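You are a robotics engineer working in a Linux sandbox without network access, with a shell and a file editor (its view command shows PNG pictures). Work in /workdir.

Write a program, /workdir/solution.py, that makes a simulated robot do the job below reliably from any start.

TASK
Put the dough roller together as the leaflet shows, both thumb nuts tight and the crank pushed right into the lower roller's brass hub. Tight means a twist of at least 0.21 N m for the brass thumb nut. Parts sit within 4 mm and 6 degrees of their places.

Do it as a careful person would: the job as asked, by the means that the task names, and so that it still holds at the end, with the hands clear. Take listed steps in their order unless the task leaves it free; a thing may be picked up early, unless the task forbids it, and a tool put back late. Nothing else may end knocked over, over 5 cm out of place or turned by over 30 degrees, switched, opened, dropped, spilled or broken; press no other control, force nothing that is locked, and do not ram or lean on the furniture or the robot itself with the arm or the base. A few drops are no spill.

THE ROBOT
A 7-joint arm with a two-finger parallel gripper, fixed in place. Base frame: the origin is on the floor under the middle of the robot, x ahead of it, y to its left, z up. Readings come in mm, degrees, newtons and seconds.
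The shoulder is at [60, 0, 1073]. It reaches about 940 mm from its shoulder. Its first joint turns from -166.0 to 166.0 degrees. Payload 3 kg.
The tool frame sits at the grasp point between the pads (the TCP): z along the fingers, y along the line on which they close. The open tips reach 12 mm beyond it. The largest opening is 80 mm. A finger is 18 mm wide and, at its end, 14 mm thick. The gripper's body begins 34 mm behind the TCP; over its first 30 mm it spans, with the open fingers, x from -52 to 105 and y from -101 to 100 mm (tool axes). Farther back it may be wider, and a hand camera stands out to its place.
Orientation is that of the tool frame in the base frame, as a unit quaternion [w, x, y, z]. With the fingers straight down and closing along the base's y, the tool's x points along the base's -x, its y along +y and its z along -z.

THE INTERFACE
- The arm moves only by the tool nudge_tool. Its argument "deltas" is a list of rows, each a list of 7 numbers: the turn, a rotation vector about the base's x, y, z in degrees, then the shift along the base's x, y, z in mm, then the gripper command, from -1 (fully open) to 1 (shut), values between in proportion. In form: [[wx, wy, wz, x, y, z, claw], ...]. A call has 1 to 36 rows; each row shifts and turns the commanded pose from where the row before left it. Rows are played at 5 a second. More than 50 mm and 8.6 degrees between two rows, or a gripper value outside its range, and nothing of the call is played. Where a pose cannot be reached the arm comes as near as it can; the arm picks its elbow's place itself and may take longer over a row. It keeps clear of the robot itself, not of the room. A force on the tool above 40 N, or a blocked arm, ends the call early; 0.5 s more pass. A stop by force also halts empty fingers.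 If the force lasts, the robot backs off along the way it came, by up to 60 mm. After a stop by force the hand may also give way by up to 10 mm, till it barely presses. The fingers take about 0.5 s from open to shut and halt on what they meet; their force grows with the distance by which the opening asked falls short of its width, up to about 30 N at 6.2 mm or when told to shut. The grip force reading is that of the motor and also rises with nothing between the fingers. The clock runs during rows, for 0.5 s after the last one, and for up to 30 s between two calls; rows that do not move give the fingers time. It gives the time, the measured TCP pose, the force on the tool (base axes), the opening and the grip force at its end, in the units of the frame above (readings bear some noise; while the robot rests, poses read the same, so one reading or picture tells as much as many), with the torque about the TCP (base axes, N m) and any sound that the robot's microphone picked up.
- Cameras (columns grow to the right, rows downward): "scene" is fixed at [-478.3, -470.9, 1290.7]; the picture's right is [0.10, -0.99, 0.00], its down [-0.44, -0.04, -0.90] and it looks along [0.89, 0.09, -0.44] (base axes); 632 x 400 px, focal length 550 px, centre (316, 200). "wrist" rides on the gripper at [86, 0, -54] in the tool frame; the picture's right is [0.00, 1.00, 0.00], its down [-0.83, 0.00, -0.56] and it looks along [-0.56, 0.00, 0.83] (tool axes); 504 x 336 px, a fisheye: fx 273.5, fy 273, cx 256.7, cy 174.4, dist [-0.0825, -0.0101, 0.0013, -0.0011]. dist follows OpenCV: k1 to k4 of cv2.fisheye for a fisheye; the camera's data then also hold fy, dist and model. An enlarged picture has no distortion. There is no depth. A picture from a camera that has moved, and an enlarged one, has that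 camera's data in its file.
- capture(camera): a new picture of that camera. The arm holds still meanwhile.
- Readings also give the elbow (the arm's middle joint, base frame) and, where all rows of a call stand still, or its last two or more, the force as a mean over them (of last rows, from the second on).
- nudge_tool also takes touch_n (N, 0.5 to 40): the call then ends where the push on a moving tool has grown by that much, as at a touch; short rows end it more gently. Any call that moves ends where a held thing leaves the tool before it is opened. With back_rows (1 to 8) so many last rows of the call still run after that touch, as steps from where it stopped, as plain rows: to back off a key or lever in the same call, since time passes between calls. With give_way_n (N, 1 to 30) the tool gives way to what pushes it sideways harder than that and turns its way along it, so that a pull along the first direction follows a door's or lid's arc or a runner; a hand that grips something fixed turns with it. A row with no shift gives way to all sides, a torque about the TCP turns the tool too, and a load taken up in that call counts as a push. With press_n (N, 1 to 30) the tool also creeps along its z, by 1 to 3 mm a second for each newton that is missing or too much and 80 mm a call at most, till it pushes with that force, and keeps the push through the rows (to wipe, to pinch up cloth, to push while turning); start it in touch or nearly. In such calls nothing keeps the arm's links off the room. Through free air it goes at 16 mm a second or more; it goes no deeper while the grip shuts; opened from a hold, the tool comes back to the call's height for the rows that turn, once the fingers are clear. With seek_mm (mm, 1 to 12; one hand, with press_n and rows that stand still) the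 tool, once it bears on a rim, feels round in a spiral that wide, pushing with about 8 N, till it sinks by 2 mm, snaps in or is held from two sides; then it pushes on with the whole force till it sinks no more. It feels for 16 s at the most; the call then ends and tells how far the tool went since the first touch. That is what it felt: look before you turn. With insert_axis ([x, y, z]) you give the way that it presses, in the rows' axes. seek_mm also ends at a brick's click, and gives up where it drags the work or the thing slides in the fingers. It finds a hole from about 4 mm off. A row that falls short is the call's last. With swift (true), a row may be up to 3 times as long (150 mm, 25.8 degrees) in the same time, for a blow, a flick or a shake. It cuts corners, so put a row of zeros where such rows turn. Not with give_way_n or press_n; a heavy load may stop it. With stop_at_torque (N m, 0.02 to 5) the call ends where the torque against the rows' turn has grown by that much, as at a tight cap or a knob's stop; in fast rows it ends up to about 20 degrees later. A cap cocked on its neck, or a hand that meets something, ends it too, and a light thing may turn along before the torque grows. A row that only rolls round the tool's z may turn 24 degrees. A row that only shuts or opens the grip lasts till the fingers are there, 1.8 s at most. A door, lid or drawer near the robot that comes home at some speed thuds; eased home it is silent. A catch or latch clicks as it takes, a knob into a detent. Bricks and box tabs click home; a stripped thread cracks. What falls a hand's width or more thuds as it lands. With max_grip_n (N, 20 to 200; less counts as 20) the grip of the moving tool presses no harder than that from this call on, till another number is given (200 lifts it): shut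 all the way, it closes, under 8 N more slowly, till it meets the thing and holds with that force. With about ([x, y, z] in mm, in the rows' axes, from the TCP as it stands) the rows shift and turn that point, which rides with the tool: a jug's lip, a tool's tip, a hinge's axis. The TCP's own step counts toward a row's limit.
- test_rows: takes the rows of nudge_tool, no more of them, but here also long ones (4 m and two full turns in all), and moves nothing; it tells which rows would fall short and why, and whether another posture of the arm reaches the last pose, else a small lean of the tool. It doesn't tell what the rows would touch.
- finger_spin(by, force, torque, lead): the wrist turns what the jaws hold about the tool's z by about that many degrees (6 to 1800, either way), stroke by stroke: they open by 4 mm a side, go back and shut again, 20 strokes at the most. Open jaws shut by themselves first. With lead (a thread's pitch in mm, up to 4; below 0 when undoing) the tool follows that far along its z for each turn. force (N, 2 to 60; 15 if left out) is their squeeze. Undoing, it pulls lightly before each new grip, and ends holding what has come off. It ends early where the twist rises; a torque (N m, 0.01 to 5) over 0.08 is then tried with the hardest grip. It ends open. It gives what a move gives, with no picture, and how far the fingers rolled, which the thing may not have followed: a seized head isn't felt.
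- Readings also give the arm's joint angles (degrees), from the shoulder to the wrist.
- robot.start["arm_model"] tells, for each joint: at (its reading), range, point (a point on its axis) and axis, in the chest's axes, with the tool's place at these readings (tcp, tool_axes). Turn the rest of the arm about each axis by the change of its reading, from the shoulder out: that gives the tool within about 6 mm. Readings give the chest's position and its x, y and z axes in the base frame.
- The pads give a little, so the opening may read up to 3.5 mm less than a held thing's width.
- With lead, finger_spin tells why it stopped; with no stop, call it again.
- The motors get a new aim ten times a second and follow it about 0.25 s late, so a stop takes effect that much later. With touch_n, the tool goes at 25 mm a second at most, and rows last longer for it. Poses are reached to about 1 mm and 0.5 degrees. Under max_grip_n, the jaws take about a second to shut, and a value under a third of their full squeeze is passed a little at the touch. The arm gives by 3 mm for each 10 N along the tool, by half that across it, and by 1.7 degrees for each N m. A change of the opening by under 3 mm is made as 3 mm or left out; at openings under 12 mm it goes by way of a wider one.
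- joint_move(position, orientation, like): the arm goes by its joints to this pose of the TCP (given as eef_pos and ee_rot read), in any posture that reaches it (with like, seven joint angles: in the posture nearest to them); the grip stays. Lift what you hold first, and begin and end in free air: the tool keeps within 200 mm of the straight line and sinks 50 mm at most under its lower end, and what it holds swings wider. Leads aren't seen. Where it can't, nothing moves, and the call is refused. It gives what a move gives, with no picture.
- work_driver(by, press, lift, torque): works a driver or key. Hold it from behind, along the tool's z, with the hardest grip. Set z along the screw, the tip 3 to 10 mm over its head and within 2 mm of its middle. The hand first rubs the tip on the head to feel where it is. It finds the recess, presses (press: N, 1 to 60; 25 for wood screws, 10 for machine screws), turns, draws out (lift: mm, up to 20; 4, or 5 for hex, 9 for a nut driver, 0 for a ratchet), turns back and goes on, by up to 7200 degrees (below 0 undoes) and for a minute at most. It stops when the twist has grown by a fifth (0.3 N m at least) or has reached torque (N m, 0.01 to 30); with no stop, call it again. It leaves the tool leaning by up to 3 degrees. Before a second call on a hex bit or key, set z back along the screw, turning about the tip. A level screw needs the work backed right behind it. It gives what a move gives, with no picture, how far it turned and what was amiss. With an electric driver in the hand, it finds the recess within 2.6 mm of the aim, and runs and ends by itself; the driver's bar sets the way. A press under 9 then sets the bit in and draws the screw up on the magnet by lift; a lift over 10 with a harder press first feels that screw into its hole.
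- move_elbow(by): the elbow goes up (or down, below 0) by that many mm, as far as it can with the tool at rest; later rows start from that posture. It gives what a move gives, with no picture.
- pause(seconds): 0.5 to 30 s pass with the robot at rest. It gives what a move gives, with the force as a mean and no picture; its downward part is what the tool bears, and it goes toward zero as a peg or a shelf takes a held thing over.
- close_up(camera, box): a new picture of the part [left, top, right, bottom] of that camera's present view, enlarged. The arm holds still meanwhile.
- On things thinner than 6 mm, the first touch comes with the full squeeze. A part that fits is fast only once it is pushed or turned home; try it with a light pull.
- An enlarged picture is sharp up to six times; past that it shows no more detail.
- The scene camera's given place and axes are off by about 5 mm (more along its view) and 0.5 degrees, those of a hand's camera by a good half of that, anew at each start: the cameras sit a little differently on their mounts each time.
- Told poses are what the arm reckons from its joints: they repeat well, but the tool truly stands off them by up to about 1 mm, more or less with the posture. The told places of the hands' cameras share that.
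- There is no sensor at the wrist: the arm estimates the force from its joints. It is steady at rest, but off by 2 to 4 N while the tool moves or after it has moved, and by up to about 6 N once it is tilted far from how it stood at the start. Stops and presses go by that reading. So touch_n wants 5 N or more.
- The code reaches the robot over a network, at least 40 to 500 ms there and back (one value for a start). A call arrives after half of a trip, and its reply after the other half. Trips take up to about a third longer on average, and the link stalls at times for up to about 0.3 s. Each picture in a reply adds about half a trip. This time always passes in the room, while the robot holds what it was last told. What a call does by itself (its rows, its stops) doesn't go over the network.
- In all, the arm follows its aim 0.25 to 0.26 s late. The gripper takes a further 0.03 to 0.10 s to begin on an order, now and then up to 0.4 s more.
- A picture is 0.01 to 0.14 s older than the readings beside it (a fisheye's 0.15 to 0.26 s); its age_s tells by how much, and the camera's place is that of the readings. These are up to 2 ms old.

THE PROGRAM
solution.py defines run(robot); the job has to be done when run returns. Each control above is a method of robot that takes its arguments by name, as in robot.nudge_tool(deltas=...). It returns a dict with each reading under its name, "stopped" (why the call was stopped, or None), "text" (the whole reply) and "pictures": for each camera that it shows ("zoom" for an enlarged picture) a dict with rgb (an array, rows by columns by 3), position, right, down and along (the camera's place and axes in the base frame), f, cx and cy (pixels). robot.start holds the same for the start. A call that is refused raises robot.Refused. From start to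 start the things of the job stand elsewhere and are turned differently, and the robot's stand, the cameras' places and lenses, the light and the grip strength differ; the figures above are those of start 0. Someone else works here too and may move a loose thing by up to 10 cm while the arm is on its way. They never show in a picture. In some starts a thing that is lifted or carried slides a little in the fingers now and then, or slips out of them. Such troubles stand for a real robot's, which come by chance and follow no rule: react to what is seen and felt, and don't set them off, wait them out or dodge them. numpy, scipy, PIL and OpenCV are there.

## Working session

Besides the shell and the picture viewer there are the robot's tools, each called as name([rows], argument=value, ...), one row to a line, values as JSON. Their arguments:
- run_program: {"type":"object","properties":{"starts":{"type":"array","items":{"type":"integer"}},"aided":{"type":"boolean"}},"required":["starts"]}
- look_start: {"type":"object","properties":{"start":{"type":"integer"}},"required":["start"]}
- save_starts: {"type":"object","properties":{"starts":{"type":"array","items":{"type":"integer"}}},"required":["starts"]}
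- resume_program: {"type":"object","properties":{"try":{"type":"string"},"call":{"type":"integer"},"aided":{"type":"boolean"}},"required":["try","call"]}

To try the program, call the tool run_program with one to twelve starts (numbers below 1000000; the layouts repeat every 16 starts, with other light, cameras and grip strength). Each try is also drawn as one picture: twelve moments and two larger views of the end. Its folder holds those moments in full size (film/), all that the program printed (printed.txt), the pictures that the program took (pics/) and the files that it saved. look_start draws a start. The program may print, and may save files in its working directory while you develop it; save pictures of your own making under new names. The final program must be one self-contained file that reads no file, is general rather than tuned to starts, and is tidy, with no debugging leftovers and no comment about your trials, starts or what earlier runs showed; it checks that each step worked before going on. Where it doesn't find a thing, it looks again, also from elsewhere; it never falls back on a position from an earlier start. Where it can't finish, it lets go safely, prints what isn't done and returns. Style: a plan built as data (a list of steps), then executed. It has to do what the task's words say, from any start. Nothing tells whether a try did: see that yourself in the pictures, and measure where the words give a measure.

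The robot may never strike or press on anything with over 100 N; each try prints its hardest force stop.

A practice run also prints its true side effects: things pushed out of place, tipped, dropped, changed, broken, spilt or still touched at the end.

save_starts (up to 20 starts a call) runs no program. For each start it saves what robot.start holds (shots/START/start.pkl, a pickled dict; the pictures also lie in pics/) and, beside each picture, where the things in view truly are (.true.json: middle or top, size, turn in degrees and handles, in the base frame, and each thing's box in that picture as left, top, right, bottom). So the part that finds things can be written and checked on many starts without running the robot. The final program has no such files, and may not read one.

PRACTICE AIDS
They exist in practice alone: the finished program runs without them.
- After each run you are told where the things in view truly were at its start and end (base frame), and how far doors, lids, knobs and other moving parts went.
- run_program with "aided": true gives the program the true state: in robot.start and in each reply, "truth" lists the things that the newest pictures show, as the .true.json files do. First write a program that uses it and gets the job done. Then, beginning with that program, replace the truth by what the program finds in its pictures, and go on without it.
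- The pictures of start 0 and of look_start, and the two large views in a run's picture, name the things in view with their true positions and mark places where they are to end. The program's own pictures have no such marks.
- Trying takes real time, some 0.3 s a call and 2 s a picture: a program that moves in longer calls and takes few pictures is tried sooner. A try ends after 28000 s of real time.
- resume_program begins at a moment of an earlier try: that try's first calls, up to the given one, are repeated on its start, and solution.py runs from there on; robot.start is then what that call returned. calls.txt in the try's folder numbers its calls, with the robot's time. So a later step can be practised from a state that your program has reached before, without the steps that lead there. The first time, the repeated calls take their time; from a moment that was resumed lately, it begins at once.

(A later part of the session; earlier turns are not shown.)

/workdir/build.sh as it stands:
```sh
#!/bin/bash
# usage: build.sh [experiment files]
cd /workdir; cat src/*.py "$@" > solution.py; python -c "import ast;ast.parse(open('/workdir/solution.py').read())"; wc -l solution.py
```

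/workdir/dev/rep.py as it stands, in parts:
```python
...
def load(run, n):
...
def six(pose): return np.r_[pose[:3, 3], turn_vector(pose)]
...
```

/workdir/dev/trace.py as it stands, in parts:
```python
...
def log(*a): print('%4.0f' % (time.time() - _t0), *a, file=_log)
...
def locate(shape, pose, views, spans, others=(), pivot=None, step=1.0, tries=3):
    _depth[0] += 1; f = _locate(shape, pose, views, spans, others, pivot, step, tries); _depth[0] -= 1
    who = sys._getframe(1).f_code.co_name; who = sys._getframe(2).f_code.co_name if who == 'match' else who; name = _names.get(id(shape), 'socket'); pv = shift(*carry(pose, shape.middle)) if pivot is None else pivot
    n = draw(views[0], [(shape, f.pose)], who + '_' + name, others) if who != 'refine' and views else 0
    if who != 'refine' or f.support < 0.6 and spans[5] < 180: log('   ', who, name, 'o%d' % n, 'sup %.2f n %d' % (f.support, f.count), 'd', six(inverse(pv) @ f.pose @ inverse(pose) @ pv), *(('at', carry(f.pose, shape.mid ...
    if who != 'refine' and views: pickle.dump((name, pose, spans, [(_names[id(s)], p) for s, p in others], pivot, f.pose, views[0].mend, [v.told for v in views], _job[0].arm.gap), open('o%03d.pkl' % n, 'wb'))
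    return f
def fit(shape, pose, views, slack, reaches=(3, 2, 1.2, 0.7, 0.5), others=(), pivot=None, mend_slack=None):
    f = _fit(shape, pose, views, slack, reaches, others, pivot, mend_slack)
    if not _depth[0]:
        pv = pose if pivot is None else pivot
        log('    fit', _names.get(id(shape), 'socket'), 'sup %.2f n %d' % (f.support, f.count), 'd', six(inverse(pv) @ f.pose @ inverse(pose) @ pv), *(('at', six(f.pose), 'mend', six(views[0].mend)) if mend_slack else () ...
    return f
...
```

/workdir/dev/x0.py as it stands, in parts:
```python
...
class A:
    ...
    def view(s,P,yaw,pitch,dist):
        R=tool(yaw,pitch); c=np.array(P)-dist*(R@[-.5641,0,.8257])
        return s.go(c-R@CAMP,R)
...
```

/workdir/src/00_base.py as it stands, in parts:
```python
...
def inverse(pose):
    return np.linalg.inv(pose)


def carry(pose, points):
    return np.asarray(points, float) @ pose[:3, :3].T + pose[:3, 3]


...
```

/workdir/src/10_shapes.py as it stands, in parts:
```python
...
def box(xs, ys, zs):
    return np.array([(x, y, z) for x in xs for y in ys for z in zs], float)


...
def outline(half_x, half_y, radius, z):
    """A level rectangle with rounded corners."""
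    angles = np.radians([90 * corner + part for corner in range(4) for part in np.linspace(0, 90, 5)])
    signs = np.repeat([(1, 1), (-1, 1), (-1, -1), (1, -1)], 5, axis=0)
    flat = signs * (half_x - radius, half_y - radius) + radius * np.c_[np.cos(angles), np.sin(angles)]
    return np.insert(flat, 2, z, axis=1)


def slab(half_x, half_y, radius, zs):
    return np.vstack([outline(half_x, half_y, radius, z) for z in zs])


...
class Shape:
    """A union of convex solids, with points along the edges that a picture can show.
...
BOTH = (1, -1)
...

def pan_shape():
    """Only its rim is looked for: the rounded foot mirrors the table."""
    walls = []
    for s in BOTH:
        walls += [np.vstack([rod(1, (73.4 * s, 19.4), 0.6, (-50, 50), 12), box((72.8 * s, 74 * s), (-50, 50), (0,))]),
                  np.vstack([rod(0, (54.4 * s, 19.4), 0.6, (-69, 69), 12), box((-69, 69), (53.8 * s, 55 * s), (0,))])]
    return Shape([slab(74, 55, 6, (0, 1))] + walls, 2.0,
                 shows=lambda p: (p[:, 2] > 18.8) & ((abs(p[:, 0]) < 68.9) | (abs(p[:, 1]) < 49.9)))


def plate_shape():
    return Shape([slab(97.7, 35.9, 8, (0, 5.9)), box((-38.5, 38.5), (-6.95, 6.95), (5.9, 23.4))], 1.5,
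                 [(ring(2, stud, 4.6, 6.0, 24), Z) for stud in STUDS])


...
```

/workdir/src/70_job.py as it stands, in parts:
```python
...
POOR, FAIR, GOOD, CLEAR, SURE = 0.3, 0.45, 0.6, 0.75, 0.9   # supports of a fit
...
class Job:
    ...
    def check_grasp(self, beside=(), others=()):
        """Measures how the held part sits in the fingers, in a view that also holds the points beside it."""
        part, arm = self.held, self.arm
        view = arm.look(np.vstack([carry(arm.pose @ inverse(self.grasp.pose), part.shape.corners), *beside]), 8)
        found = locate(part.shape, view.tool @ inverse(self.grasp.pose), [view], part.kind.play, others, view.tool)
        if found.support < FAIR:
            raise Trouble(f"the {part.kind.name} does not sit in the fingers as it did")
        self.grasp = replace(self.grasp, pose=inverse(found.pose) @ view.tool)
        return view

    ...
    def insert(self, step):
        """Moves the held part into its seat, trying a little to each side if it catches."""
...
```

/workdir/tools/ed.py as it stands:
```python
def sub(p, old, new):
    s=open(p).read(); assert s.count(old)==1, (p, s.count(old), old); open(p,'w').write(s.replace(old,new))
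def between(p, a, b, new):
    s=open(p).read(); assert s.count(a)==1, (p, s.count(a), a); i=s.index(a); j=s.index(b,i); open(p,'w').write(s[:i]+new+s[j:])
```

View /tmp/o.png

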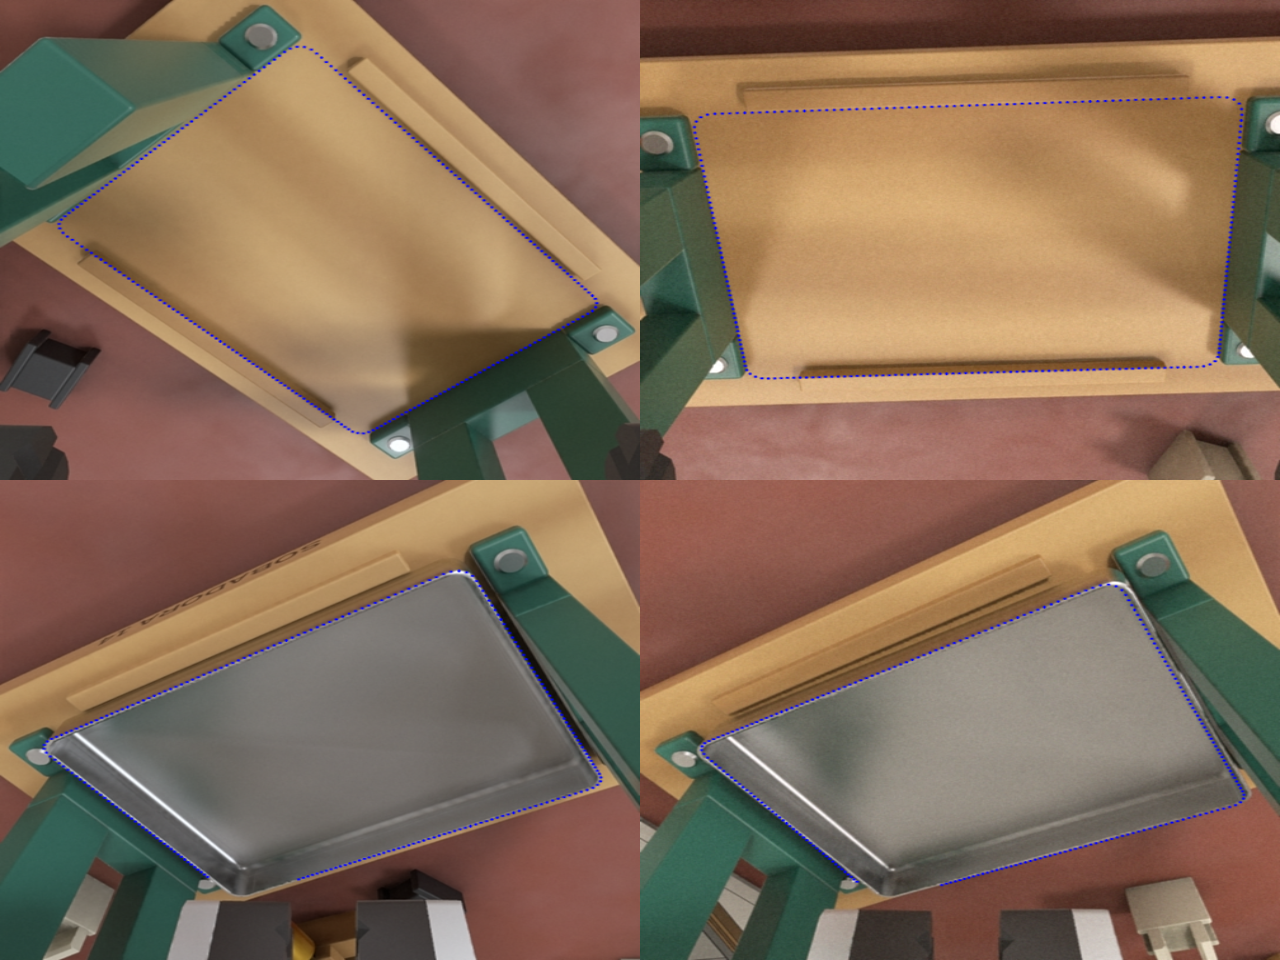

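```bash
cd /workdir && cp -r src src_bak8 && PYTHONPATH=tools python - <<'EOF'
from ed import *
between('src/10_shapes.py','def pan_shape():','def plate_shape():','''def pan_shape():
    """Only its rim is looked for: the rounded foot mirrors the table."""
    walls = [box((72.8 * s, 74 * s), (-50, 50), (0, 19.6)) for s in BOTH] \\
        + [box((-69, 69), (53.8 * s, 55 * s), (0, 19.6)) for s in BOTH]
    return Shape([slab(74, 55, 6, (0, 1))] + walls, 2.0, [(outline(73.4, 54.4, 5.4, 19.7), Z)],
                 shows=lambda p: np.zeros(len(p), bool))


''')
sub('src/70_job.py','''        found = locate(part.shape, view.tool @ inverse(self.grasp.pose), [view], part.kind.play, others, view.tool)
        if found.support < FAIR:
''','''        pose, play = view.tool @ inverse(self.grasp.pose), np.array(part.kind.play)
        stayed = fit(part.shape, pose, [view], play / 4, others=others, pivot=view.tool)
        slid = locate(part.shape, pose, [view], play, others, view.tool, tries=10)
        found = slid if slid.support > stayed.support + 0.06 else stayed
        if found.support < FAIR:
''')
EOF
sed -n '/def pan_shape/,/def nut_shape/p' src/10_shapes.py; cat tools/ed.py; cat dev/trace.py; timeout 500 python /tmp/pan4.py '047_start15[0-4]'
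```

```text
def pan_shape():
    """Only its rim is looked for: the rounded foot mirrors the table."""
    walls = [box((72.8 * s, 74 * s), (-50, 50), (0, 19.6)) for s in BOTH] \
        + [box((-69, 69), (53.8 * s, 55 * s), (0, 19.6)) for s in BOTH]
    return Shape([slab(74, 55, 6, (0, 1))] + walls, 2.0, [(outline(73.4, 54.4, 5.4, 19.7), Z)],
                 shows=lambda p: np.zeros(len(p), bool))


def plate_shape():
    return Shape([slab(97.7, 35.9, 8, (0, 5.9)), box((-38.5, 38.5), (-6.95, 6.95), (5.9, 23.4))], 1.5,
                 [(ring(2, stud, 4.6, 6.0, 24), Z) for stud in STUDS])


def nut_shape(shows):
def sub(p, old, new):
    s=open(p).read(); assert s.count(old)==1, (p, s.count(old), old); open(p,'w').write(s.replace(old,new))
def between(p, a, b, new):
    s=open(p).read(); assert s.count(a)==1, (p, s.count(a), a); i=s.index(a); j=s.index(b,i); open(p,'w').write(s[:i]+new+s[j:])


# ======== development tracing ========
import sys, time, pickle, json, traceback
np.set_printoptions(precision=1, suppress=True, linewidth=220)
_log = open('log.txt', 'w', buffering=1); _t0 = time.time(); _n = [0]; _job = [None]
def log(*a): print('%4.0f' % (time.time() - _t0), *a, file=_log)
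def six(pose): return np.r_[pose[:3, 3], turn_vector(pose)]
_names = {id(s): k.name for k in KINDS.values() for s in (k.shape, *k.lying)}
def draw(view, items, name, others=()):
    im = np.ascontiguousarray(view.rgb[..., ::-1])
    for k, (shape, pose) in enumerate(items):
        pts, _ = view.edges(shape, pose, others, 500)
        for u in view.project(carry(pose, pts)):
            cv2.circle(im, tuple((u * 8).round().astype(int)), 5, ((255, 0, 0), (255, 0, 255))[k % 2], -1, cv2.LINE_AA, 3)
    _n[0] += 1
    cv2.imwrite('o%03d_%s.jpg' % (_n[0], name.replace(' ', '_')), im); return _n[0]
_locate, _fit, _depth = locate, fit, [0]
def locate(shape, pose, views, spans, others=(), pivot=None, step=1.0, tries=3):
    _depth[0] += 1; f = _locate(shape, pose, views, spans, others, pivot, step, tries); _depth[0] -= 1
    who = sys._getframe(1).f_code.co_name; who = sys._getframe(2).f_code.co_name if who == 'match' else who; name = _names.get(id(shape), 'socket'); pv = shift(*carry(pose, shape.middle)) if pivot is None else pivot
    n = draw(views[0], [(shape, f.pose)], who + '_' + name, others) if who != 'refine' and views else 0
    if who != 'refine' or f.support < 0.6 and spans[5] < 180: log('   ', who, name, 'o%d' % n, 'sup %.2f n %d' % (f.support, f.count), 'd', six(inverse(pv) @ f.pose @ inverse(pose) @ pv), *(('at', carry(f.pose, shape.middle), round(heading(f.pose[:3, 0])), 'up', f.pose[2, :3].round()) if who in ('refine', 'sight', 'inspect') else ()))
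    if who != 'refine' and views: pickle.dump((name, pose, spans, [(_names[id(s)], p) for s, p in others], pivot, f.pose, views[0].mend, [v.told for v in views], _job[0].arm.gap), open('o%03d.pkl' % n, 'wb'))
    return f
def fit(shape, pose, views, slack, reaches=(3, 2, 1.2, 0.7, 0.5), others=(), pivot=None, mend_slack=None):
    f = _fit(shape, pose, views, slack, reaches, others, pivot, mend_slack)
    if not _depth[0]:
        pv = pose if pivot is None else pivot
        log('    fit', _names.get(id(shape), 'socket'), 'sup %.2f n %d' % (f.support, f.count), 'd', six(inverse(pv) @ f.pose @ inverse(pose) @ pv), *(('at', six(f.pose), 'mend', six(views[0].mend)) if mend_slack else ()))
    return f
class Spy:
    def __init__(s, robot): s._r = robot; s.start = robot.start; s.Refused = robot.Refused; s.calls = 0
    def __getattr__(s, name):
        def call(**kw):
            r = getattr(s._r, name)(**kw); s.calls += 1
            s.__dict__.setdefault('gaps', []).append(r.get('finger_gap', 99))
            heard = [l for l in r['text'].split('\n') if 'heard' in l]
            if name == 'finger_spin': log('    spin #%d' % s.calls, kw, 'rolled', r['fingers rolled'], r['stopped'], r['wrist_torque'], *heard)
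            elif name == 'joint_move': log('    joint_move #%d' % s.calls, np.round(kw['like']), '->', r['joint angles'], r['stopped'])
            elif r.get('stopped') or heard: log('    stop #%d' % s.calls, 'touch' if 'as far along' in (r.get('stopped') or '') else (r.get('stopped'), r.get('joint angles')), *heard, r.get('eef_pos'), 'F', r.get('ft_force'), 'gap', r.get('finger_gap'))
            return r
        return call
def _wrap(name, before=None, after=None):
    old = getattr(Job, name)
    def new(self, *a, **k):
        if before: before(self, *a)
        try: r = old(self, *a, **k)
        except Trouble as e:
            if not getattr(e, 'seen', 0): log('  TROUBLE #%d' % self.robot.calls, name, e, 'gaps', self.robot.gaps[-4:]); e.seen = 1
            raise
        if after: after(self, r, *a)
        return r
    setattr(Job, name, new)
def _dump(job, step):
    log('STEP #%d' % job.robot.calls, step.text, 't', job.arm.reply['time_s'], 'J', np.round(job.arm.reply['joint angles']).astype(int))
    pickle.dump(dict(mend=job.arm.mend, table=job.world.table, ground=job.world.ground, claw=job.arm.claw, step=step.text, things=[(t.kind.name, t.pose, t.doubt, t.seat) for t in job.world.things]), open('state%d.pkl' % job.robot.calls, 'wb'))
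_wrap('carry_out', _dump)
_wrap('take', lambda j, t, g, o: log('  take', t.kind.name, t.middle, 'cost', g.cost, 'open', o, 'lean', round(lean(t.pose @ g.pose))), lambda j, r, *a: log('  took', r, 'gap', j.arm.gap, 'of', a[1].width, a[1].wider))
_wrap('insert', None, lambda j, r, step: log('  inserted', six(inverse(j.world.frame.pose @ r) @ j.arm.pose @ inverse(j.grasp.pose)), 'F', j.arm.reply['ft_force']))
_wrap('choose_side', None, lambda j, r, s: log('  side yaw', heading(j.world.frame.pose[:3, 0])))
for _name in ('put_in', 'put_down', 'look_again', 'find_frame', 'measure_frame', 'tighten', 'put_crank', 'turn_socket'):
    if hasattr(Job, _name): _wrap(_name, (lambda n: lambda j, *a: n in ('put_down', 'look_again') and log('  ' + n))(_name))
_wrap('find_socket', None, lambda j, r: log('  socket', six(r)))
_wrap('measure_nut', None, lambda j, r, n, *a: log('  nut height %.1f' % r[1], n.seat[:2, 3]))
_wrap('wring', lambda j, n: j.robot.__dict__.update(gaps=[]), lambda j, r, n: log('  wrung #%d' % j.robot.calls, '%.2f' % r, *[g for g in j.robot.gaps if g < 35]))
_wrap('inspect', lambda j, t: log('  inspect #%d' % j.robot.calls, t.kind.name, t.middle), lambda j, r, t: log('  inspected', t in j.world.things, six(t.pose)))
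_wrap('fallen', lambda j, k: (log('  fallen? #%d' % j.robot.calls, k.name), pickle.dump([v.told for v in j.portraits], open('portraits%d.pkl' % j.robot.calls, 'wb'))), lambda j, r, k: log('  fallen #%d' % j.robot.calls, *[carry(inverse(j.world.frame.pose), p) for p in r]))
_wrap('detect', None, lambda j, r, k, *a: log('  detect', k.name, None if r is None else (r.middle, 'up', r.pose[2, :3].round(1), r.doubt)))
_init = Job.__init__
def _new_init(self, robot):
    _init(self, robot); _job[0] = self
Job.__init__ = _new_init
_run = run
def run(robot):
    try: _run(Spy(robot))
    except Exception: log(traceback.format_exc()); raise
    log('END')
047 150 | 0.66 [-1.2  0.3] -47.7 | 0.60 [-1.9  0.2] -47.5
047 151 | 0.82 [0.4 3. ] -45.9 | 0.77 [0.2 3. ] -45.7
047 152 | 0.69 [0.6 0.2] 117.4 | 0.74 [0.4 1. ] 116.6
047 153 | 0.70 [2.5 1.4] -101.1 | 0.66 [0.7 2.2] -101.7
047 154 | 0.79 [0.8 2.4] 156.1 | 0.77 [0.4 2.4] 156.2
```

```bash
cd /workdir && cat > /tmp/cg.py <<'EOF'
import sys,re; sys.path.insert(0,'/workdir/dev')
from rep import *
for f in sorted(glob.glob(f'/workdir/runs/{sys.argv[1]}/log.txt')):
    run=f.split('/')[-2]; k=0
    for name,m in re.findall(r'check_grasp ([a-z ]+) o(\d+)',open(f).read()):
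        if 'pan' in name: continue
        try: c=load(run,int(m))
        except Exception as e: continue
        play=np.array(c['spans']); pv=c['pivot']; k+=1
        a=fit(c['shape'],c['pose'],c['views'],play/4,others=c['others'],pivot=pv)
        b=locate(c['shape'],c['pose'],c['views'],play,c['others'],pv,tries=10)
        g=b if b.support>a.support+0.06 else a
        d=np.linalg.norm(carry(g.pose,c['shape'].corners)-carry(c['found'],c['shape'].corners),axis=1).max()
        if d>0.6: print(run[9:],name,m,'%.2f %.2f d %.1f'%(a.support,b.support,d),'new',six(inverse(pv)@g.pose@inverse(c['pose'])@pv),'old',six(inverse(pv)@c['found']@inverse(c['pose'])@pv),flush=True)
    print(run,k)
EOF
timeout 550 python /tmp/cg.py '047*'
```

```text
047_start146 5
149 plain roller 27 0.81 0.86 d 0.8 new [ 0.2 -0.3 -0.2  0.  -0.  -0. ] old [ 0.  -0.1  0.4 -0.   0.  -0.1]
047_start149 12
150 thumb nut 52 0.98 0.98 d 0.6 new [-0.8 -0.1 -0.9  0.  -0.2  0. ] old [-0.3 -0.  -1.2  0.1  0.1  0. ]
150 crank 74 0.76 0.77 d 2.2 new [ 0.2 -0.1 -0.4 -0.   0.1 -0.1] old [-1.  -1.   0.8  0.1  0.7 -0. ]
047_start150 12
151 bearing block 16 0.85 0.87 d 0.9 new [-0.1  0.1  0.4  0.4  0.4 -0. ] old [ 0.6  0.2  0.2  0.7 -0.6 -0. ]
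151 crank 67 0.89 0.89 d 1.1 new [ 0.2  0.2 -0.8  0.3  0.4 -0.2] old [-0.4  0.  -0.5 -0.2  0.2  0.1]
047_start151 12
152 pressure pad 34 0.89 0.94 d 0.9 new [-0.5  0.1  0.9 -0.1 -1.   0. ] old [-1.   0.1  0.7 -0.2  1.1  0.1]
152 pressure pad 37 0.82 0.94 d 2.3 new [-1.8 -0.1  0.1  0.1  1.   0.2] old [-2.3 -0.2  1.1  0.2 -1.5  0. ]
047_start152 12
153 pressure pad 47 0.90 0.94 d 1.9 new [-1.7 -0.1  0.3 -0.  -1.2 -0. ] old [-1.4  0.  -0.5 -0.   1.2 -0. ]
153 pressure pad 50 0.85 0.92 d 0.9 new [-1.   0.   0.9 -0.   1.2 -0.1] old [-0.2  0.   1.  -0.1 -0.7  0. ]
153 thumb nut 57 0.98 0.98 d 0.7 new [-0.1 -0.   0.5  0.   0.1  0. ] old [-0.6 -0.   0.9  0.  -0.2  0. ]
153 thumb nut 60 0.98 0.98 d 1.5 new [-0.8  0.1  0.4  0.1  0.1  0. ] old [-1.9  0.1  1.1  0.1 -0.5  0. ]
047_start153 13
154 pressure pad 29 0.84 0.97 d 0.8 new [-0.7  0.1  0.3  0.   1.4  0.1] old [-0.1  0.1  0.5 -0.  -0.5  0.1]
154 thumb nut 39 0.97 0.99 d 0.7 new [ 0.6  0.1  0.2  0.  -0.4 -0. ] old [ 1.1  0.1 -0.1  0.  -0.1 -0. ]
154 thumb nut 42 0.98 0.98 d 1.0 new [-0.1  0.1 -0.8  0.  -0.5 -0. ] old [ 0.6  0.1 -1.3  0.1 -0.1 -0. ]
154 crank 69 0.87 0.87 d 1.4 new [ 1.  -0.2 -0.3 -1.8  1.  -0.2] old [ 1.2 -0.2 -1.  -0.6 -0.3 -0.1]
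047_start154 17
155 bearing block 9 0.81 0.80 d 0.8 new [ 0.1 -0.2 -0.7 -0.  -0.6  0. ] old [-0.5 -0.2 -0.5 -0.   0.5  0.1]
155 pressure pad 35 0.93 0.96 d 1.0 new [-1.6 -0.  -0.4  0.  -0.8  0. ] old [-1.9 -0.  -0.7  0.1  1.1  0.1]
155 pressure pad 41 0.86 0.86 d 1.5 new [-0.9 -0.2  0.4 -0.   0.8  0. ] old [-2.  -0.2  0.4 -0.1  3.1  0.1]
155 thumb nut 48 0.94 0.96 d 0.6 new [-0.3 -0.1  0.2  0.   0.   0. ] old [-0.8 -0.1  0.5  0.1 -0.2  0. ]
047_start155 12
047_start156 12
157 plain roller 46 0.81 0.81 d 5.9 new [-0.1  1.2  0.4 -0.  -0.2  0.1] old [ 4.7  1.4  1.9 -0.1 -1.5  0.3]
157 thumb nut 62 0.98 0.98 d 0.7 new [-0.8  0.2 -1.  -0.  -0.4 -0. ] old [-1.3  0.2 -0.7 -0.1 -0.7 -0. ]
047_start157 16
```

```bash
cd /workdir && awk 'length>120{print FILENAME": "FNR}' src/*.py; ./build.sh dev/trace.py; du -sh runs; df -h /workdir | tail -1
```

```text
2087 solution.py
5.1G	runs
/dev/vda        252G  6.5G   75G   8% /
```

run_program(starts=[158,159,160,161,162,163,164,165,166,167])

```text
start 158: the program ran to its end; ended at 1893 s after 848 calls; force stops 1, the hardest at 40 N; side effects: none; picture: runs/048_start158/film.png
truly, at the start (base frame, mm): dough roller frame middle [315.0, 470.0, 831.0], turned -161.0 degrees; steel flour pan middle [580.0, 401.0, 750.0], turned -42.0 degrees; cream bearing block middle [65.0, 517.0, 763.0], turned -180.0 degrees; cream bearing block middle [4.0, 638.0, 763.0], turned -91.0 degrees; cream bearing block middle [96.0, 638.0, 763.0], turned -133.0 degrees; cream bearing block middle [369.0, 700.0, 763.0], turned -152.0 degrees; black pressure pad middle [138.0, 552.0, 748.0], turned 112.0 degrees; black pressure pad middle [3.0, 570.0, 748.0], turned -137.0 degrees; drive roller middle [168.0,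 722.0, 768.0], turned -41.0 degrees; plain roller middle [207.0, 786.0, 768.0], turned -41.0 degrees; green bridge plate middle [702.0, 242.0, 752.0], turned -137.0 degrees; crank with a red handle middle [442.0, 280.0, 748.0], turned -19.0 degrees; brass thumb nut middle [487.0, 118.0, 748.0], turned 128.0 degrees; brass thumb nut middle [591.0, 52.0, 748.0], turned 167.0 degrees
truly, at the end (base frame, mm): dough roller frame middle [316.0, 468.0, 831.0], turned -162.0 degrees; steel flour pan middle [316.0, 469.0, 773.0], turned -162.0 degrees; cream bearing block middle [397.0, 495.0, 814.0], turned 18.0 degrees; cream bearing block middle [236.0, 442.0, 861.0], turned 18.0 degrees; cream bearing block middle [236.0, 442.0, 814.0], turned -162.0 degrees; black pressure pad middle [236.0, 442.0, 892.0], turned -162.0 degrees; drive roller middle [305.0, 465.0, 830.0], turned -162.0 degrees; plain roller middle [317.0, 469.0, 877.0], turned -162.0 degrees; green bridge plate middle [316.0, 468.0, 913.0], turned -162.0 degrees; crank with a red handle middle [181.0, 426.0, 802.0], turned -163.0 degrees; brass thumb nut middle [389.0, 519.0, 915.0], turned -168.0 degrees; brass thumb nut middle [243.0, 418.0, 915.0], turned -168.0 degrees
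flour pan onto the base: the flour pan slipped out of the fingers
The dough roller is put together.

start 159: the program ran to its end; ended at 1688 s after 737 calls; force stops 0; side effects: none; picture: runs/048_start159/film.png
truly, at the start (base frame, mm): dough roller frame middle [502.0, 109.0, 831.0], turned -161.0 degrees; steel flour pan middle [628.0, -86.0, 750.0], turned 166.0 degrees; cream bearing block middle [348.0, 282.0, 763.0], turned 82.0 degrees; cream bearing block middle [463.0, 435.0, 763.0], turned 92.0 degrees; cream bearing block middle [669.0, 164.0, 763.0], turned 60.0 degrees; cream bearing block middle [473.0, 266.0, 763.0], turned -167.0 degrees; black pressure pad middle [692.0, 251.0, 748.0], turned -132.0 degrees; black pressure pad middle [722.0, 382.0, 748.0], turned 136.0 degrees; drive roller middle [550.0, 381.0, 768.0], turned -93.0 degrees; plain roller middle [624.0, 389.0, 768.0], turned -93.0 degrees; green bridge plate middle [480.0, -165.0, 752.0], turned -90.0 degrees; crank with a red handle middle [370.0, -95.0, 748.0], turned 58.0 degrees; brass thumb nut middle [385.0, -187.0, 748.0], turned -92.0 degrees; brass thumb nut middle [357.0, -240.0, 748.0], turned 29.0 degrees; leaflet middle [845.0, -37.0, 873.0], turned -95.0 degrees
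truly, at the end (base frame, mm): dough roller frame middle [501.0, 109.0, 831.0], turned -161.0 degrees; steel flour pan middle [501.0, 111.0, 773.0], turned 19.0 degrees; cream bearing block middle [581.0, 138.0, 861.0], turned 19.0 degrees; cream bearing block middle [421.0, 82.0, 814.0], turned 19.0 degrees; cream bearing block middle [421.0, 81.0, 861.0], turned -160.0 degrees; cream bearing block middle [581.0, 138.0, 814.0], turned -161.0 degrees; black pressure pad middle [421.0, 81.0, 893.0], turned -160.0 degrees; drive roller middle [490.0, 106.0, 830.0], turned -161.0 degrees; plain roller middle [501.0, 110.0, 877.0], turned -161.0 degrees; green bridge plate middle [502.0, 110.0, 913.0], turned 20.0 degrees; crank with a red handle middle [367.0, 64.0, 802.0], turned -162.0 degrees; brass thumb nut middle [573.0, 162.0, 915.0], turned 168.0 degrees; brass thumb nut middle [429.0, 57.0, 915.0], turned -139.0 degrees
The dough roller is put together.

start 160: the program ran to its end; ended at 1691 s after 843 calls; force stops 0; side effects: none; picture: runs/048_start160/film.png
truly, at the start (base frame, mm): dough roller frame middle [481.0, -386.0, 831.0], turned -129.0 degrees; steel flour pan middle [358.0, -618.0, 750.0], turned -169.0 degrees; cream bearing block middle [546.0, -158.0, 763.0], turned 107.0 degrees; cream bearing block middle [392.0, -132.0, 763.0], turned 51.0 degrees; cream bearing block middle [547.0, -65.0, 763.0], turned 126.0 degrees; cream bearing block middle [622.0, -83.0, 763.0], turned 170.0 degrees; black pressure pad middle [384.0, -277.0, 748.0], turned 144.0 degrees; black pressure pad middle [470.0, -56.0, 748.0], turned -122.0 degrees; drive roller middle [645.0, -158.0, 768.0], turned -134.0 degrees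; plain roller middle [707.0, -200.0, 768.0], turned -134.0 degrees; green bridge plate middle [237.0, -534.0, 752.0], turned -138.0 degrees; crank with a red handle middle [292.0, -342.0, 748.0], turned 127.0 degrees; brass thumb nut middle [203.0, -421.0, 748.0], turned -36.0 degrees; brass thumb nut middle [147.0, -516.0, 748.0], turned 116.0 degrees
truly, at the end (base frame, mm): dough roller frame middle [480.0, -385.0, 831.0], turned -129.0 degrees; steel flour pan middle [479.0, -385.0, 773.0], turned 51.0 degrees; cream bearing block middle [427.0, -450.0, 861.0], turned 51.0 degrees; cream bearing block middle [534.0, -319.0, 861.0], turned 51.0 degrees; cream bearing block middle [427.0, -451.0, 814.0], turned -129.0 degrees; cream bearing block middle [534.0, -319.0, 814.0], turned -129.0 degrees; black pressure pad middle [534.0, -318.0, 893.0], turned -129.0 degrees; black pressure pad middle [427.0, -451.0, 893.0], turned -129.0 degrees; drive roller middle [473.0, -393.0, 830.0], turned -129.0 degrees; plain roller middle [480.0, -385.0, 877.0], turned -129.0 degrees; green bridge plate middle [481.0, -384.0, 913.0], turned 51.0 degrees; crank with a red handle middle [390.0, -494.0, 802.0], turned -131.0 degrees; brass thumb nut middle [514.0, -303.0, 915.0], turned 155.0 degrees; brass thumb nut middle [447.0, -467.0, 915.0], turned -126.0 degrees
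second pressure pad: the fingers did not close on the pressure pad
first thumb nut: the thumb nut slipped out of the fingers
The dough roller is put together.

start 161: the program ran to its end; ended at 1474 s after 790 calls; force stops 0; side effects: none; picture: runs/048_start161/film.png
truly, at the start (base frame, mm): dough roller frame middle [403.0, 382.0, 831.0], turned -31.0 degrees; steel flour pan middle [628.0, 249.0, 750.0], turned -11.0 degrees; cream bearing block middle [252.0, 303.0, 763.0], turned 172.0 degrees; cream bearing block middle [154.0, 306.0, 763.0], turned 19.0 degrees; cream bearing block middle [293.0, 260.0, 763.0], turned 80.0 degrees; cream bearing block middle [58.0, 414.0, 763.0], turned 143.0 degrees; black pressure pad middle [191.0, 405.0, 748.0], turned 71.0 degrees; black pressure pad middle [108.0, 462.0, 748.0], turned 67.0 degrees; drive roller middle [227.0, 581.0, 768.0], turned -57.0 degrees; plain roller middle [282.0, 633.0, 768.0], turned -57.0 degrees; green bridge plate middle [527.0, 152.0, 752.0], turned -45.0 degrees; crank with a red handle middle [364.0, 167.0, 748.0], turned -67.0 degrees; brass thumb nut middle [440.0, 14.0, 748.0], turned -27.0 degrees; brass thumb nut middle [507.0, -19.0, 748.0], turned 44.0 degrees
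truly, at the end (base frame, mm): dough roller frame middle [402.0, 382.0, 831.0], turned -30.0 degrees; steel flour pan middle [402.0, 382.0, 773.0], turned -30.0 degrees; cream bearing block middle [476.0, 339.0, 861.0], turned -30.0 degrees; cream bearing block middle [329.0, 424.0, 861.0], turned -30.0 degrees; cream bearing block middle [329.0, 424.0, 814.0], turned 150.0 degrees; cream bearing block middle [476.0, 339.0, 814.0], turned -30.0 degrees; black pressure pad middle [476.0, 339.0, 893.0], turned -30.0 degrees; drive roller middle [412.0, 376.0, 830.0], turned -30.0 degrees; plain roller middle [402.0, 382.0, 877.0], turned -30.0 degrees; green bridge plate middle [402.0, 382.0, 913.0], turned 151.0 degrees; crank with a red handle middle [525.0, 311.0, 802.0], turned -31.0 degrees; brass thumb nut middle [316.0, 402.0, 915.0], turned 19.0 degrees; brass thumb nut middle [489.0, 361.0, 915.0], turned -131.0 degrees; leaflet middle [611.0, 585.0, 873.0], turned -52.0 degrees
second lower bearing block: the bearing block is not where it was
The dough roller is put together.

start 162: the program ran to its end; ended at 1807 s after 933 calls; force stops 0; side effects: none; picture: runs/048_start162/film.png
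truly, at the start (base frame, mm): dough roller frame middle [414.0, 541.0, 831.0], turned -45.0 degrees; steel flour pan middle [732.0, 488.0, 750.0], turned -123.0 degrees; cream bearing block middle [257.0, 487.0, 763.0], turned -12.0 degrees; cream bearing block middle [127.0, 698.0, 763.0], turned 2.0 degrees; cream bearing block middle [389.0, 732.0, 763.0], turned -64.0 degrees; cream bearing block middle [477.0, 669.0, 763.0], turned 2.0 degrees; black pressure pad middle [110.0, 584.0, 748.0], turned 69.0 degrees; black pressure pad middle [223.0, 617.0, 748.0], turned 14.0 degrees; drive roller middle [194.0, 774.0, 768.0], turned -54.0 degrees; plain roller middle [247.0, 827.0, 768.0], turned -54.0 degrees; green bridge plate middle [552.0, 303.0, 752.0], turned -40.0 degrees; crank with a red handle middle [321.0, 397.0, 748.0], turned -120.0 degrees; brass thumb nut middle [570.0, 167.0, 748.0], turned -52.0 degrees; brass thumb nut middle [753.0, 256.0, 748.0], turned -33.0 degrees
truly, at the end (base frame, mm): dough roller frame middle [412.0, 540.0, 831.0], turned -44.0 degrees; steel flour pan middle [411.0, 540.0, 773.0], turned -45.0 degrees; cream bearing block middle [351.0, 600.0, 814.0], turned -45.0 degrees; cream bearing block middle [473.0, 481.0, 814.0], turned -44.0 degrees; cream bearing block middle [472.0, 481.0, 861.0], turned -44.0 degrees; cream bearing block middle [351.0, 600.0, 861.0], turned 136.0 degrees; black pressure pad middle [473.0, 481.0, 892.0], turned -44.0 degrees; black pressure pad middle [352.0, 600.0, 893.0], turned -44.0 degrees; drive roller middle [420.0, 532.0, 830.0], turned -44.0 degrees; plain roller middle [412.0, 541.0, 877.0], turned -45.0 degrees; green bridge plate middle [412.0, 541.0, 913.0], turned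 -44.0 degrees; crank with a red handle middle [513.0, 441.0, 802.0], turned -46.0 degrees; brass thumb nut middle [491.0, 499.0, 915.0], turned 19.0 degrees; brass thumb nut middle [333.0, 581.0, 915.0], turned -136.0 degrees
second upper bearing block: the bearing block slipped out of the fingers
second thumb nut: the fingers did not close on the thumb nut
second thumb nut: the thumb nut slipped out of the fingers
The dough roller is put together.

start 163: the program ran to its end; ended at 2318 s after 1050 calls; force stops 0; side effects: none; picture: runs/048_start163/film.png
truly, at the start (base frame, mm): dough roller frame middle [385.0, 435.0, 831.0], turned -42.0 degrees; steel flour pan middle [653.0, 356.0, 750.0], turned -41.0 degrees; cream bearing block middle [120.0, 439.0, 763.0], turned -96.0 degrees; cream bearing block middle [24.0, 566.0, 763.0], turned -130.0 degrees; cream bearing block middle [487.0, 520.0, 763.0], turned -128.0 degrees; cream bearing block middle [289.0, 316.0, 763.0], turned -153.0 degrees; black pressure pad middle [233.0, 368.0, 748.0], turned -156.0 degrees; black pressure pad middle [178.0, 416.0, 748.0], turned 28.0 degrees; drive roller middle [190.0, 632.0, 768.0], turned -51.0 degrees; plain roller middle [240.0, 688.0, 768.0], turned -51.0 degrees; green bridge plate middle [556.0, 206.0, 752.0], turned -41.0 degrees; crank with a red handle middle [415.0, 179.0, 748.0], turned -137.0 degrees; brass thumb nut middle [516.0, 129.0, 748.0], turned 7.0 degrees; brass thumb nut middle [609.0, 47.0, 748.0], turned -145.0 degrees; wooden roller cradle middle [210.0, 664.0, 755.0], turned -51.0 degrees; leaflet middle [529.0, 719.0, 873.0], turned -55.0 degrees
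truly, at the end (base frame, mm): dough roller frame middle [384.0, 435.0, 831.0], turned -42.0 degrees; steel flour pan middle [385.0, 436.0, 773.0], turned 138.0 degrees; cream bearing block middle [322.0, 493.0, 861.0], turned 138.0 degrees; cream bearing block middle [447.0, 378.0, 861.0], turned -42.0 degrees; cream bearing block middle [322.0, 493.0, 814.0], turned 138.0 degrees; cream bearing block middle [447.0, 378.0, 814.0], turned -43.0 degrees; black pressure pad middle [321.0, 493.0, 893.0], turned 138.0 degrees; black pressure pad middle [447.0, 379.0, 892.0], turned -42.0 degrees; drive roller middle [393.0, 428.0, 830.0], turned -42.0 degrees; plain roller middle [384.0, 435.0, 877.0], turned -42.0 degrees; green bridge plate middle [384.0, 437.0, 913.0], turned -42.0 degrees; crank with a red handle middle [489.0, 339.0, 802.0], turned -44.0 degrees; brass thumb nut middle [304.0, 473.0, 915.0], turned 9.0 degrees; brass thumb nut middle [465.0, 397.0, 915.0], turned -120.0 degrees
first lower bearing block: the bearing block slipped out of the fingers
first lower bearing block: the bearing block slipped out of the fingers
second upper bearing block: the bearing block slipped out of the fingers
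first thumb nut: the fingers did not close on the thumb nut
second thumb nut: the thumb nut slipped out of the fingers
The dough roller is put together.

start 164: the program ran to its end; ended at 1368 s after 701 calls; force stops 0; side effects: none; picture: runs/048_start164/film.png
truly, at the start (base frame, mm): dough roller frame middle [396.0, 528.0, 831.0], turned -57.0 degrees; steel flour pan middle [754.0, 415.0, 750.0], turned 177.0 degrees; cream bearing block middle [243.0, 398.0, 763.0], turned -90.0 degrees; cream bearing block middle [137.0, 482.0, 763.0], turned -148.0 degrees; cream bearing block middle [12.0, 618.0, 763.0], turned -21.0 degrees; cream bearing block middle [81.0, 636.0, 763.0], turned -105.0 degrees; black pressure pad middle [209.0, 507.0, 748.0], turned 82.0 degrees; black pressure pad middle [7.0, 706.0, 748.0], turned -152.0 degrees; drive roller middle [222.0, 728.0, 768.0], turned -53.0 degrees; plain roller middle [273.0, 783.0, 768.0], turned -53.0 degrees; green bridge plate middle [548.0, 287.0, 752.0], turned -27.0 degrees; crank with a red handle middle [403.0, 257.0, 748.0], turned 137.0 degrees; brass thumb nut middle [506.0, 164.0, 748.0], turned -52.0 degrees; brass thumb nut middle [651.0, 134.0, 748.0], turned -23.0 degrees; leaflet middle [567.0, 731.0, 873.0], turned -44.0 degrees; wooden roller cradle middle [243.0, 760.0, 755.0], turned -53.0 degrees
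truly, at the end (base frame, mm): dough roller frame middle [396.0, 528.0, 831.0], turned -57.0 degrees; steel flour pan middle [394.0, 530.0, 773.0], turned 123.0 degrees; cream bearing block middle [442.0, 457.0, 814.0], turned 123.0 degrees; cream bearing block middle [348.0, 599.0, 814.0], turned 123.0 degrees; cream bearing block middle [443.0, 457.0, 861.0], turned -56.0 degrees; cream bearing block middle [348.0, 599.0, 861.0], turned 123.0 degrees; black pressure pad middle [442.0, 457.0, 893.0], turned 123.0 degrees; black pressure pad middle [348.0, 599.0, 893.0], turned 123.0 degrees; drive roller middle [401.0, 519.0, 830.0], turned -56.0 degrees; plain roller middle [396.0, 528.0, 877.0], turned -56.0 degrees; green bridge plate middle [397.0, 528.0, 913.0], turned 123.0 degrees; crank with a red handle middle [472.0, 409.0, 802.0], turned -58.0 degrees; brass thumb nut middle [327.0, 584.0, 915.0], turned -85.0 degrees; brass thumb nut middle [464.0, 471.0, 915.0], turned -73.0 degrees
The dough roller is put together.

start 165: the program ran to its end; ended at 1825 s after 829 calls; force stops 0; side effects: none; picture: runs/048_start165/film.png
truly, at the start (base frame, mm): dough roller frame middle [332.0, 382.0, 831.0], turned -44.0 degrees; steel flour pan middle [510.0, 226.0, 750.0], turned 132.0 degrees; cream bearing block middle [140.0, 439.0, 763.0], turned -143.0 degrees; cream bearing block middle [387.0, 596.0, 763.0], turned -142.0 degrees; cream bearing block middle [425.0, 548.0, 763.0], turned 174.0 degrees; cream bearing block middle [33.0, 441.0, 763.0], turned 98.0 degrees; black pressure pad middle [187.0, 552.0, 748.0], turned -50.0 degrees; black pressure pad middle [127.0, 595.0, 748.0], turned -131.0 degrees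; drive roller middle [179.0, 665.0, 768.0], turned -53.0 degrees; plain roller middle [231.0, 720.0, 768.0], turned -53.0 degrees; green bridge plate middle [432.0, 119.0, 752.0], turned -53.0 degrees; crank with a red handle middle [277.0, 229.0, 748.0], turned -169.0 degrees; brass thumb nut middle [605.0, 95.0, 748.0], turned -14.0 degrees; brass thumb nut middle [639.0, 28.0, 748.0], turned -127.0 degrees
truly, at the end (base frame, mm): dough roller frame middle [332.0, 382.0, 831.0], turned -44.0 degrees; steel flour pan middle [331.0, 381.0, 773.0], turned 136.0 degrees; cream bearing block middle [393.0, 322.0, 814.0], turned -44.0 degrees; cream bearing block middle [393.0, 323.0, 861.0], turned 136.0 degrees; cream bearing block middle [270.0, 441.0, 861.0], turned 136.0 degrees; cream bearing block middle [270.0, 441.0, 814.0], turned 136.0 degrees; black pressure pad middle [270.0, 441.0, 893.0], turned -44.0 degrees; black pressure pad middle [393.0, 323.0, 893.0], turned 137.0 degrees; drive roller middle [339.0, 373.0, 830.0], turned -44.0 degrees; plain roller middle [331.0, 382.0, 877.0], turned -44.0 degrees; green bridge plate middle [331.0, 383.0, 913.0], turned 136.0 degrees; crank with a red handle middle [432.0, 282.0, 802.0], turned -46.0 degrees; brass thumb nut middle [253.0, 422.0, 915.0], turned 56.0 degrees; brass thumb nut middle [411.0, 341.0, 915.0], turned 30.0 degrees
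flour pan onto the base: no flour pan is to be seen
The dough roller is put together.

start 166: the program ran to its end; ended at 1815 s after 900 calls; force stops 1, the hardest at 40 N; side effects: none; picture: runs/048_start166/film.png
truly, at the start (base frame, mm): dough roller frame middle [459.0, 430.0, 831.0], turned 49.0 degrees; steel flour pan middle [827.0, 334.0, 750.0], turned -47.0 degrees; cream bearing block middle [237.0, 573.0, 763.0], turned -73.0 degrees; cream bearing block middle [191.0, 670.0, 763.0], turned -66.0 degrees; cream bearing block middle [96.0, 684.0, 763.0], turned -143.0 degrees; cream bearing block middle [535.0, 581.0, 763.0], turned 54.0 degrees; black pressure pad middle [230.0, 489.0, 748.0], turned 29.0 degrees; black pressure pad middle [380.0, 536.0, 748.0], turned -114.0 degrees; drive roller middle [368.0, 640.0, 768.0], turned -46.0 degrees; plain roller middle [413.0, 700.0, 768.0], turned -46.0 degrees; green bridge plate middle [720.0, 160.0, 752.0], turned 126.0 degrees; crank with a red handle middle [582.0, 295.0, 748.0], turned -161.0 degrees; brass thumb nut middle [477.0, 218.0, 748.0], turned -24.0 degrees; brass thumb nut middle [558.0, 195.0, 748.0], turned 115.0 degrees
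truly, at the end (base frame, mm): dough roller frame middle [459.0, 430.0, 831.0], turned 49.0 degrees; steel flour pan middle [460.0, 432.0, 773.0], turned -131.0 degrees; cream bearing block middle [515.0, 494.0, 861.0], turned -131.0 degrees; cream bearing block middle [515.0, 495.0, 814.0], turned -131.0 degrees; cream bearing block middle [403.0, 366.0, 814.0], turned -131.0 degrees; cream bearing block middle [403.0, 366.0, 861.0], turned 49.0 degrees; black pressure pad middle [515.0, 494.0, 893.0], turned 49.0 degrees; black pressure pad middle [403.0, 366.0, 892.0], turned 49.0 degrees; drive roller middle [467.0, 439.0, 830.0], turned 49.0 degrees; plain roller middle [460.0, 431.0, 877.0], turned -131.0 degrees; green bridge plate middle [459.0, 431.0, 913.0], turned -131.0 degrees; crank with a red handle middle [554.0, 536.0, 802.0], turned 47.0 degrees; brass thumb nut middle [423.0, 349.0, 915.0], turned 95.0 degrees; brass thumb nut middle [496.0, 511.0, 915.0], turned 115.0 degrees; leaflet middle [686.0, 689.0, 873.0], turned -43.0 degrees; wooden roller cradle middle [387.0, 675.0, 755.0], turned -46.0 degrees
second thumb nut: the thumb nut slipped out of the fingers
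crank into the brass hub: the crank slipped out of the fingers
The dough roller is put together.

start 167: the program ran to its end; ended at 1621 s after 855 calls; force stops 0; side effects: none; picture: runs/048_start167/film.png
truly, at the start (base frame, mm): dough roller frame middle [348.0, 360.0, 831.0], turned -51.0 degrees; steel flour pan middle [659.0, 253.0, 750.0], turned -46.0 degrees; cream bearing block middle [309.0, 202.0, 763.0], turned 164.0 degrees; cream bearing block middle [455.0, 468.0, 763.0], turned -4.0 degrees; cream bearing block middle [219.0, 290.0, 763.0], turned -180.0 degrees; cream bearing block middle [386.0, 569.0, 763.0], turned -102.0 degrees; black pressure pad middle [145.0, 388.0, 748.0], turned 154.0 degrees; black pressure pad middle [40.0, 562.0, 748.0], turned 19.0 degrees; drive roller middle [170.0, 571.0, 768.0], turned -32.0 degrees; plain roller middle [200.0, 640.0, 768.0], turned -32.0 degrees; green bridge plate middle [538.0, 177.0, 752.0], turned -44.0 degrees; crank with a red handle middle [395.0, 140.0, 748.0], turned 19.0 degrees; brass thumb nut middle [521.0, 54.0, 748.0], turned 83.0 degrees; brass thumb nut middle [598.0, -22.0, 748.0], turned 151.0 degrees; leaflet middle [640.0, 542.0, 873.0], turned -39.0 degrees; wooden roller cradle middle [179.0, 608.0, 755.0], turned -32.0 degrees
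truly, at the end (base frame, mm): dough roller frame middle [347.0, 359.0, 831.0], turned -50.0 degrees; steel flour pan middle [347.0, 360.0, 773.0], turned 130.0 degrees; cream bearing block middle [401.0, 295.0, 861.0], turned -50.0 degrees; cream bearing block middle [292.0, 425.0, 861.0], turned -50.0 degrees; cream bearing block middle [292.0, 425.0, 814.0], turned 130.0 degrees; cream bearing block middle [401.0, 295.0, 814.0], turned 129.0 degrees; black pressure pad middle [292.0, 425.0, 892.0], turned 129.0 degrees; black pressure pad middle [401.0, 294.0, 893.0], turned -51.0 degrees; drive roller middle [353.0, 351.0, 830.0], turned -50.0 degrees; plain roller middle [346.0, 359.0, 877.0], turned -50.0 degrees; green bridge plate middle [347.0, 361.0, 913.0], turned 130.0 degrees; crank with a red handle middle [435.0, 249.0, 802.0], turned -52.0 degrees; brass thumb nut middle [273.0, 408.0, 915.0], turned 60.0 degrees; brass thumb nut middle [421.0, 311.0, 915.0], turned 40.0 degrees
flour pan onto the base: the flour pan is not where it was
The dough roller is put together.
```

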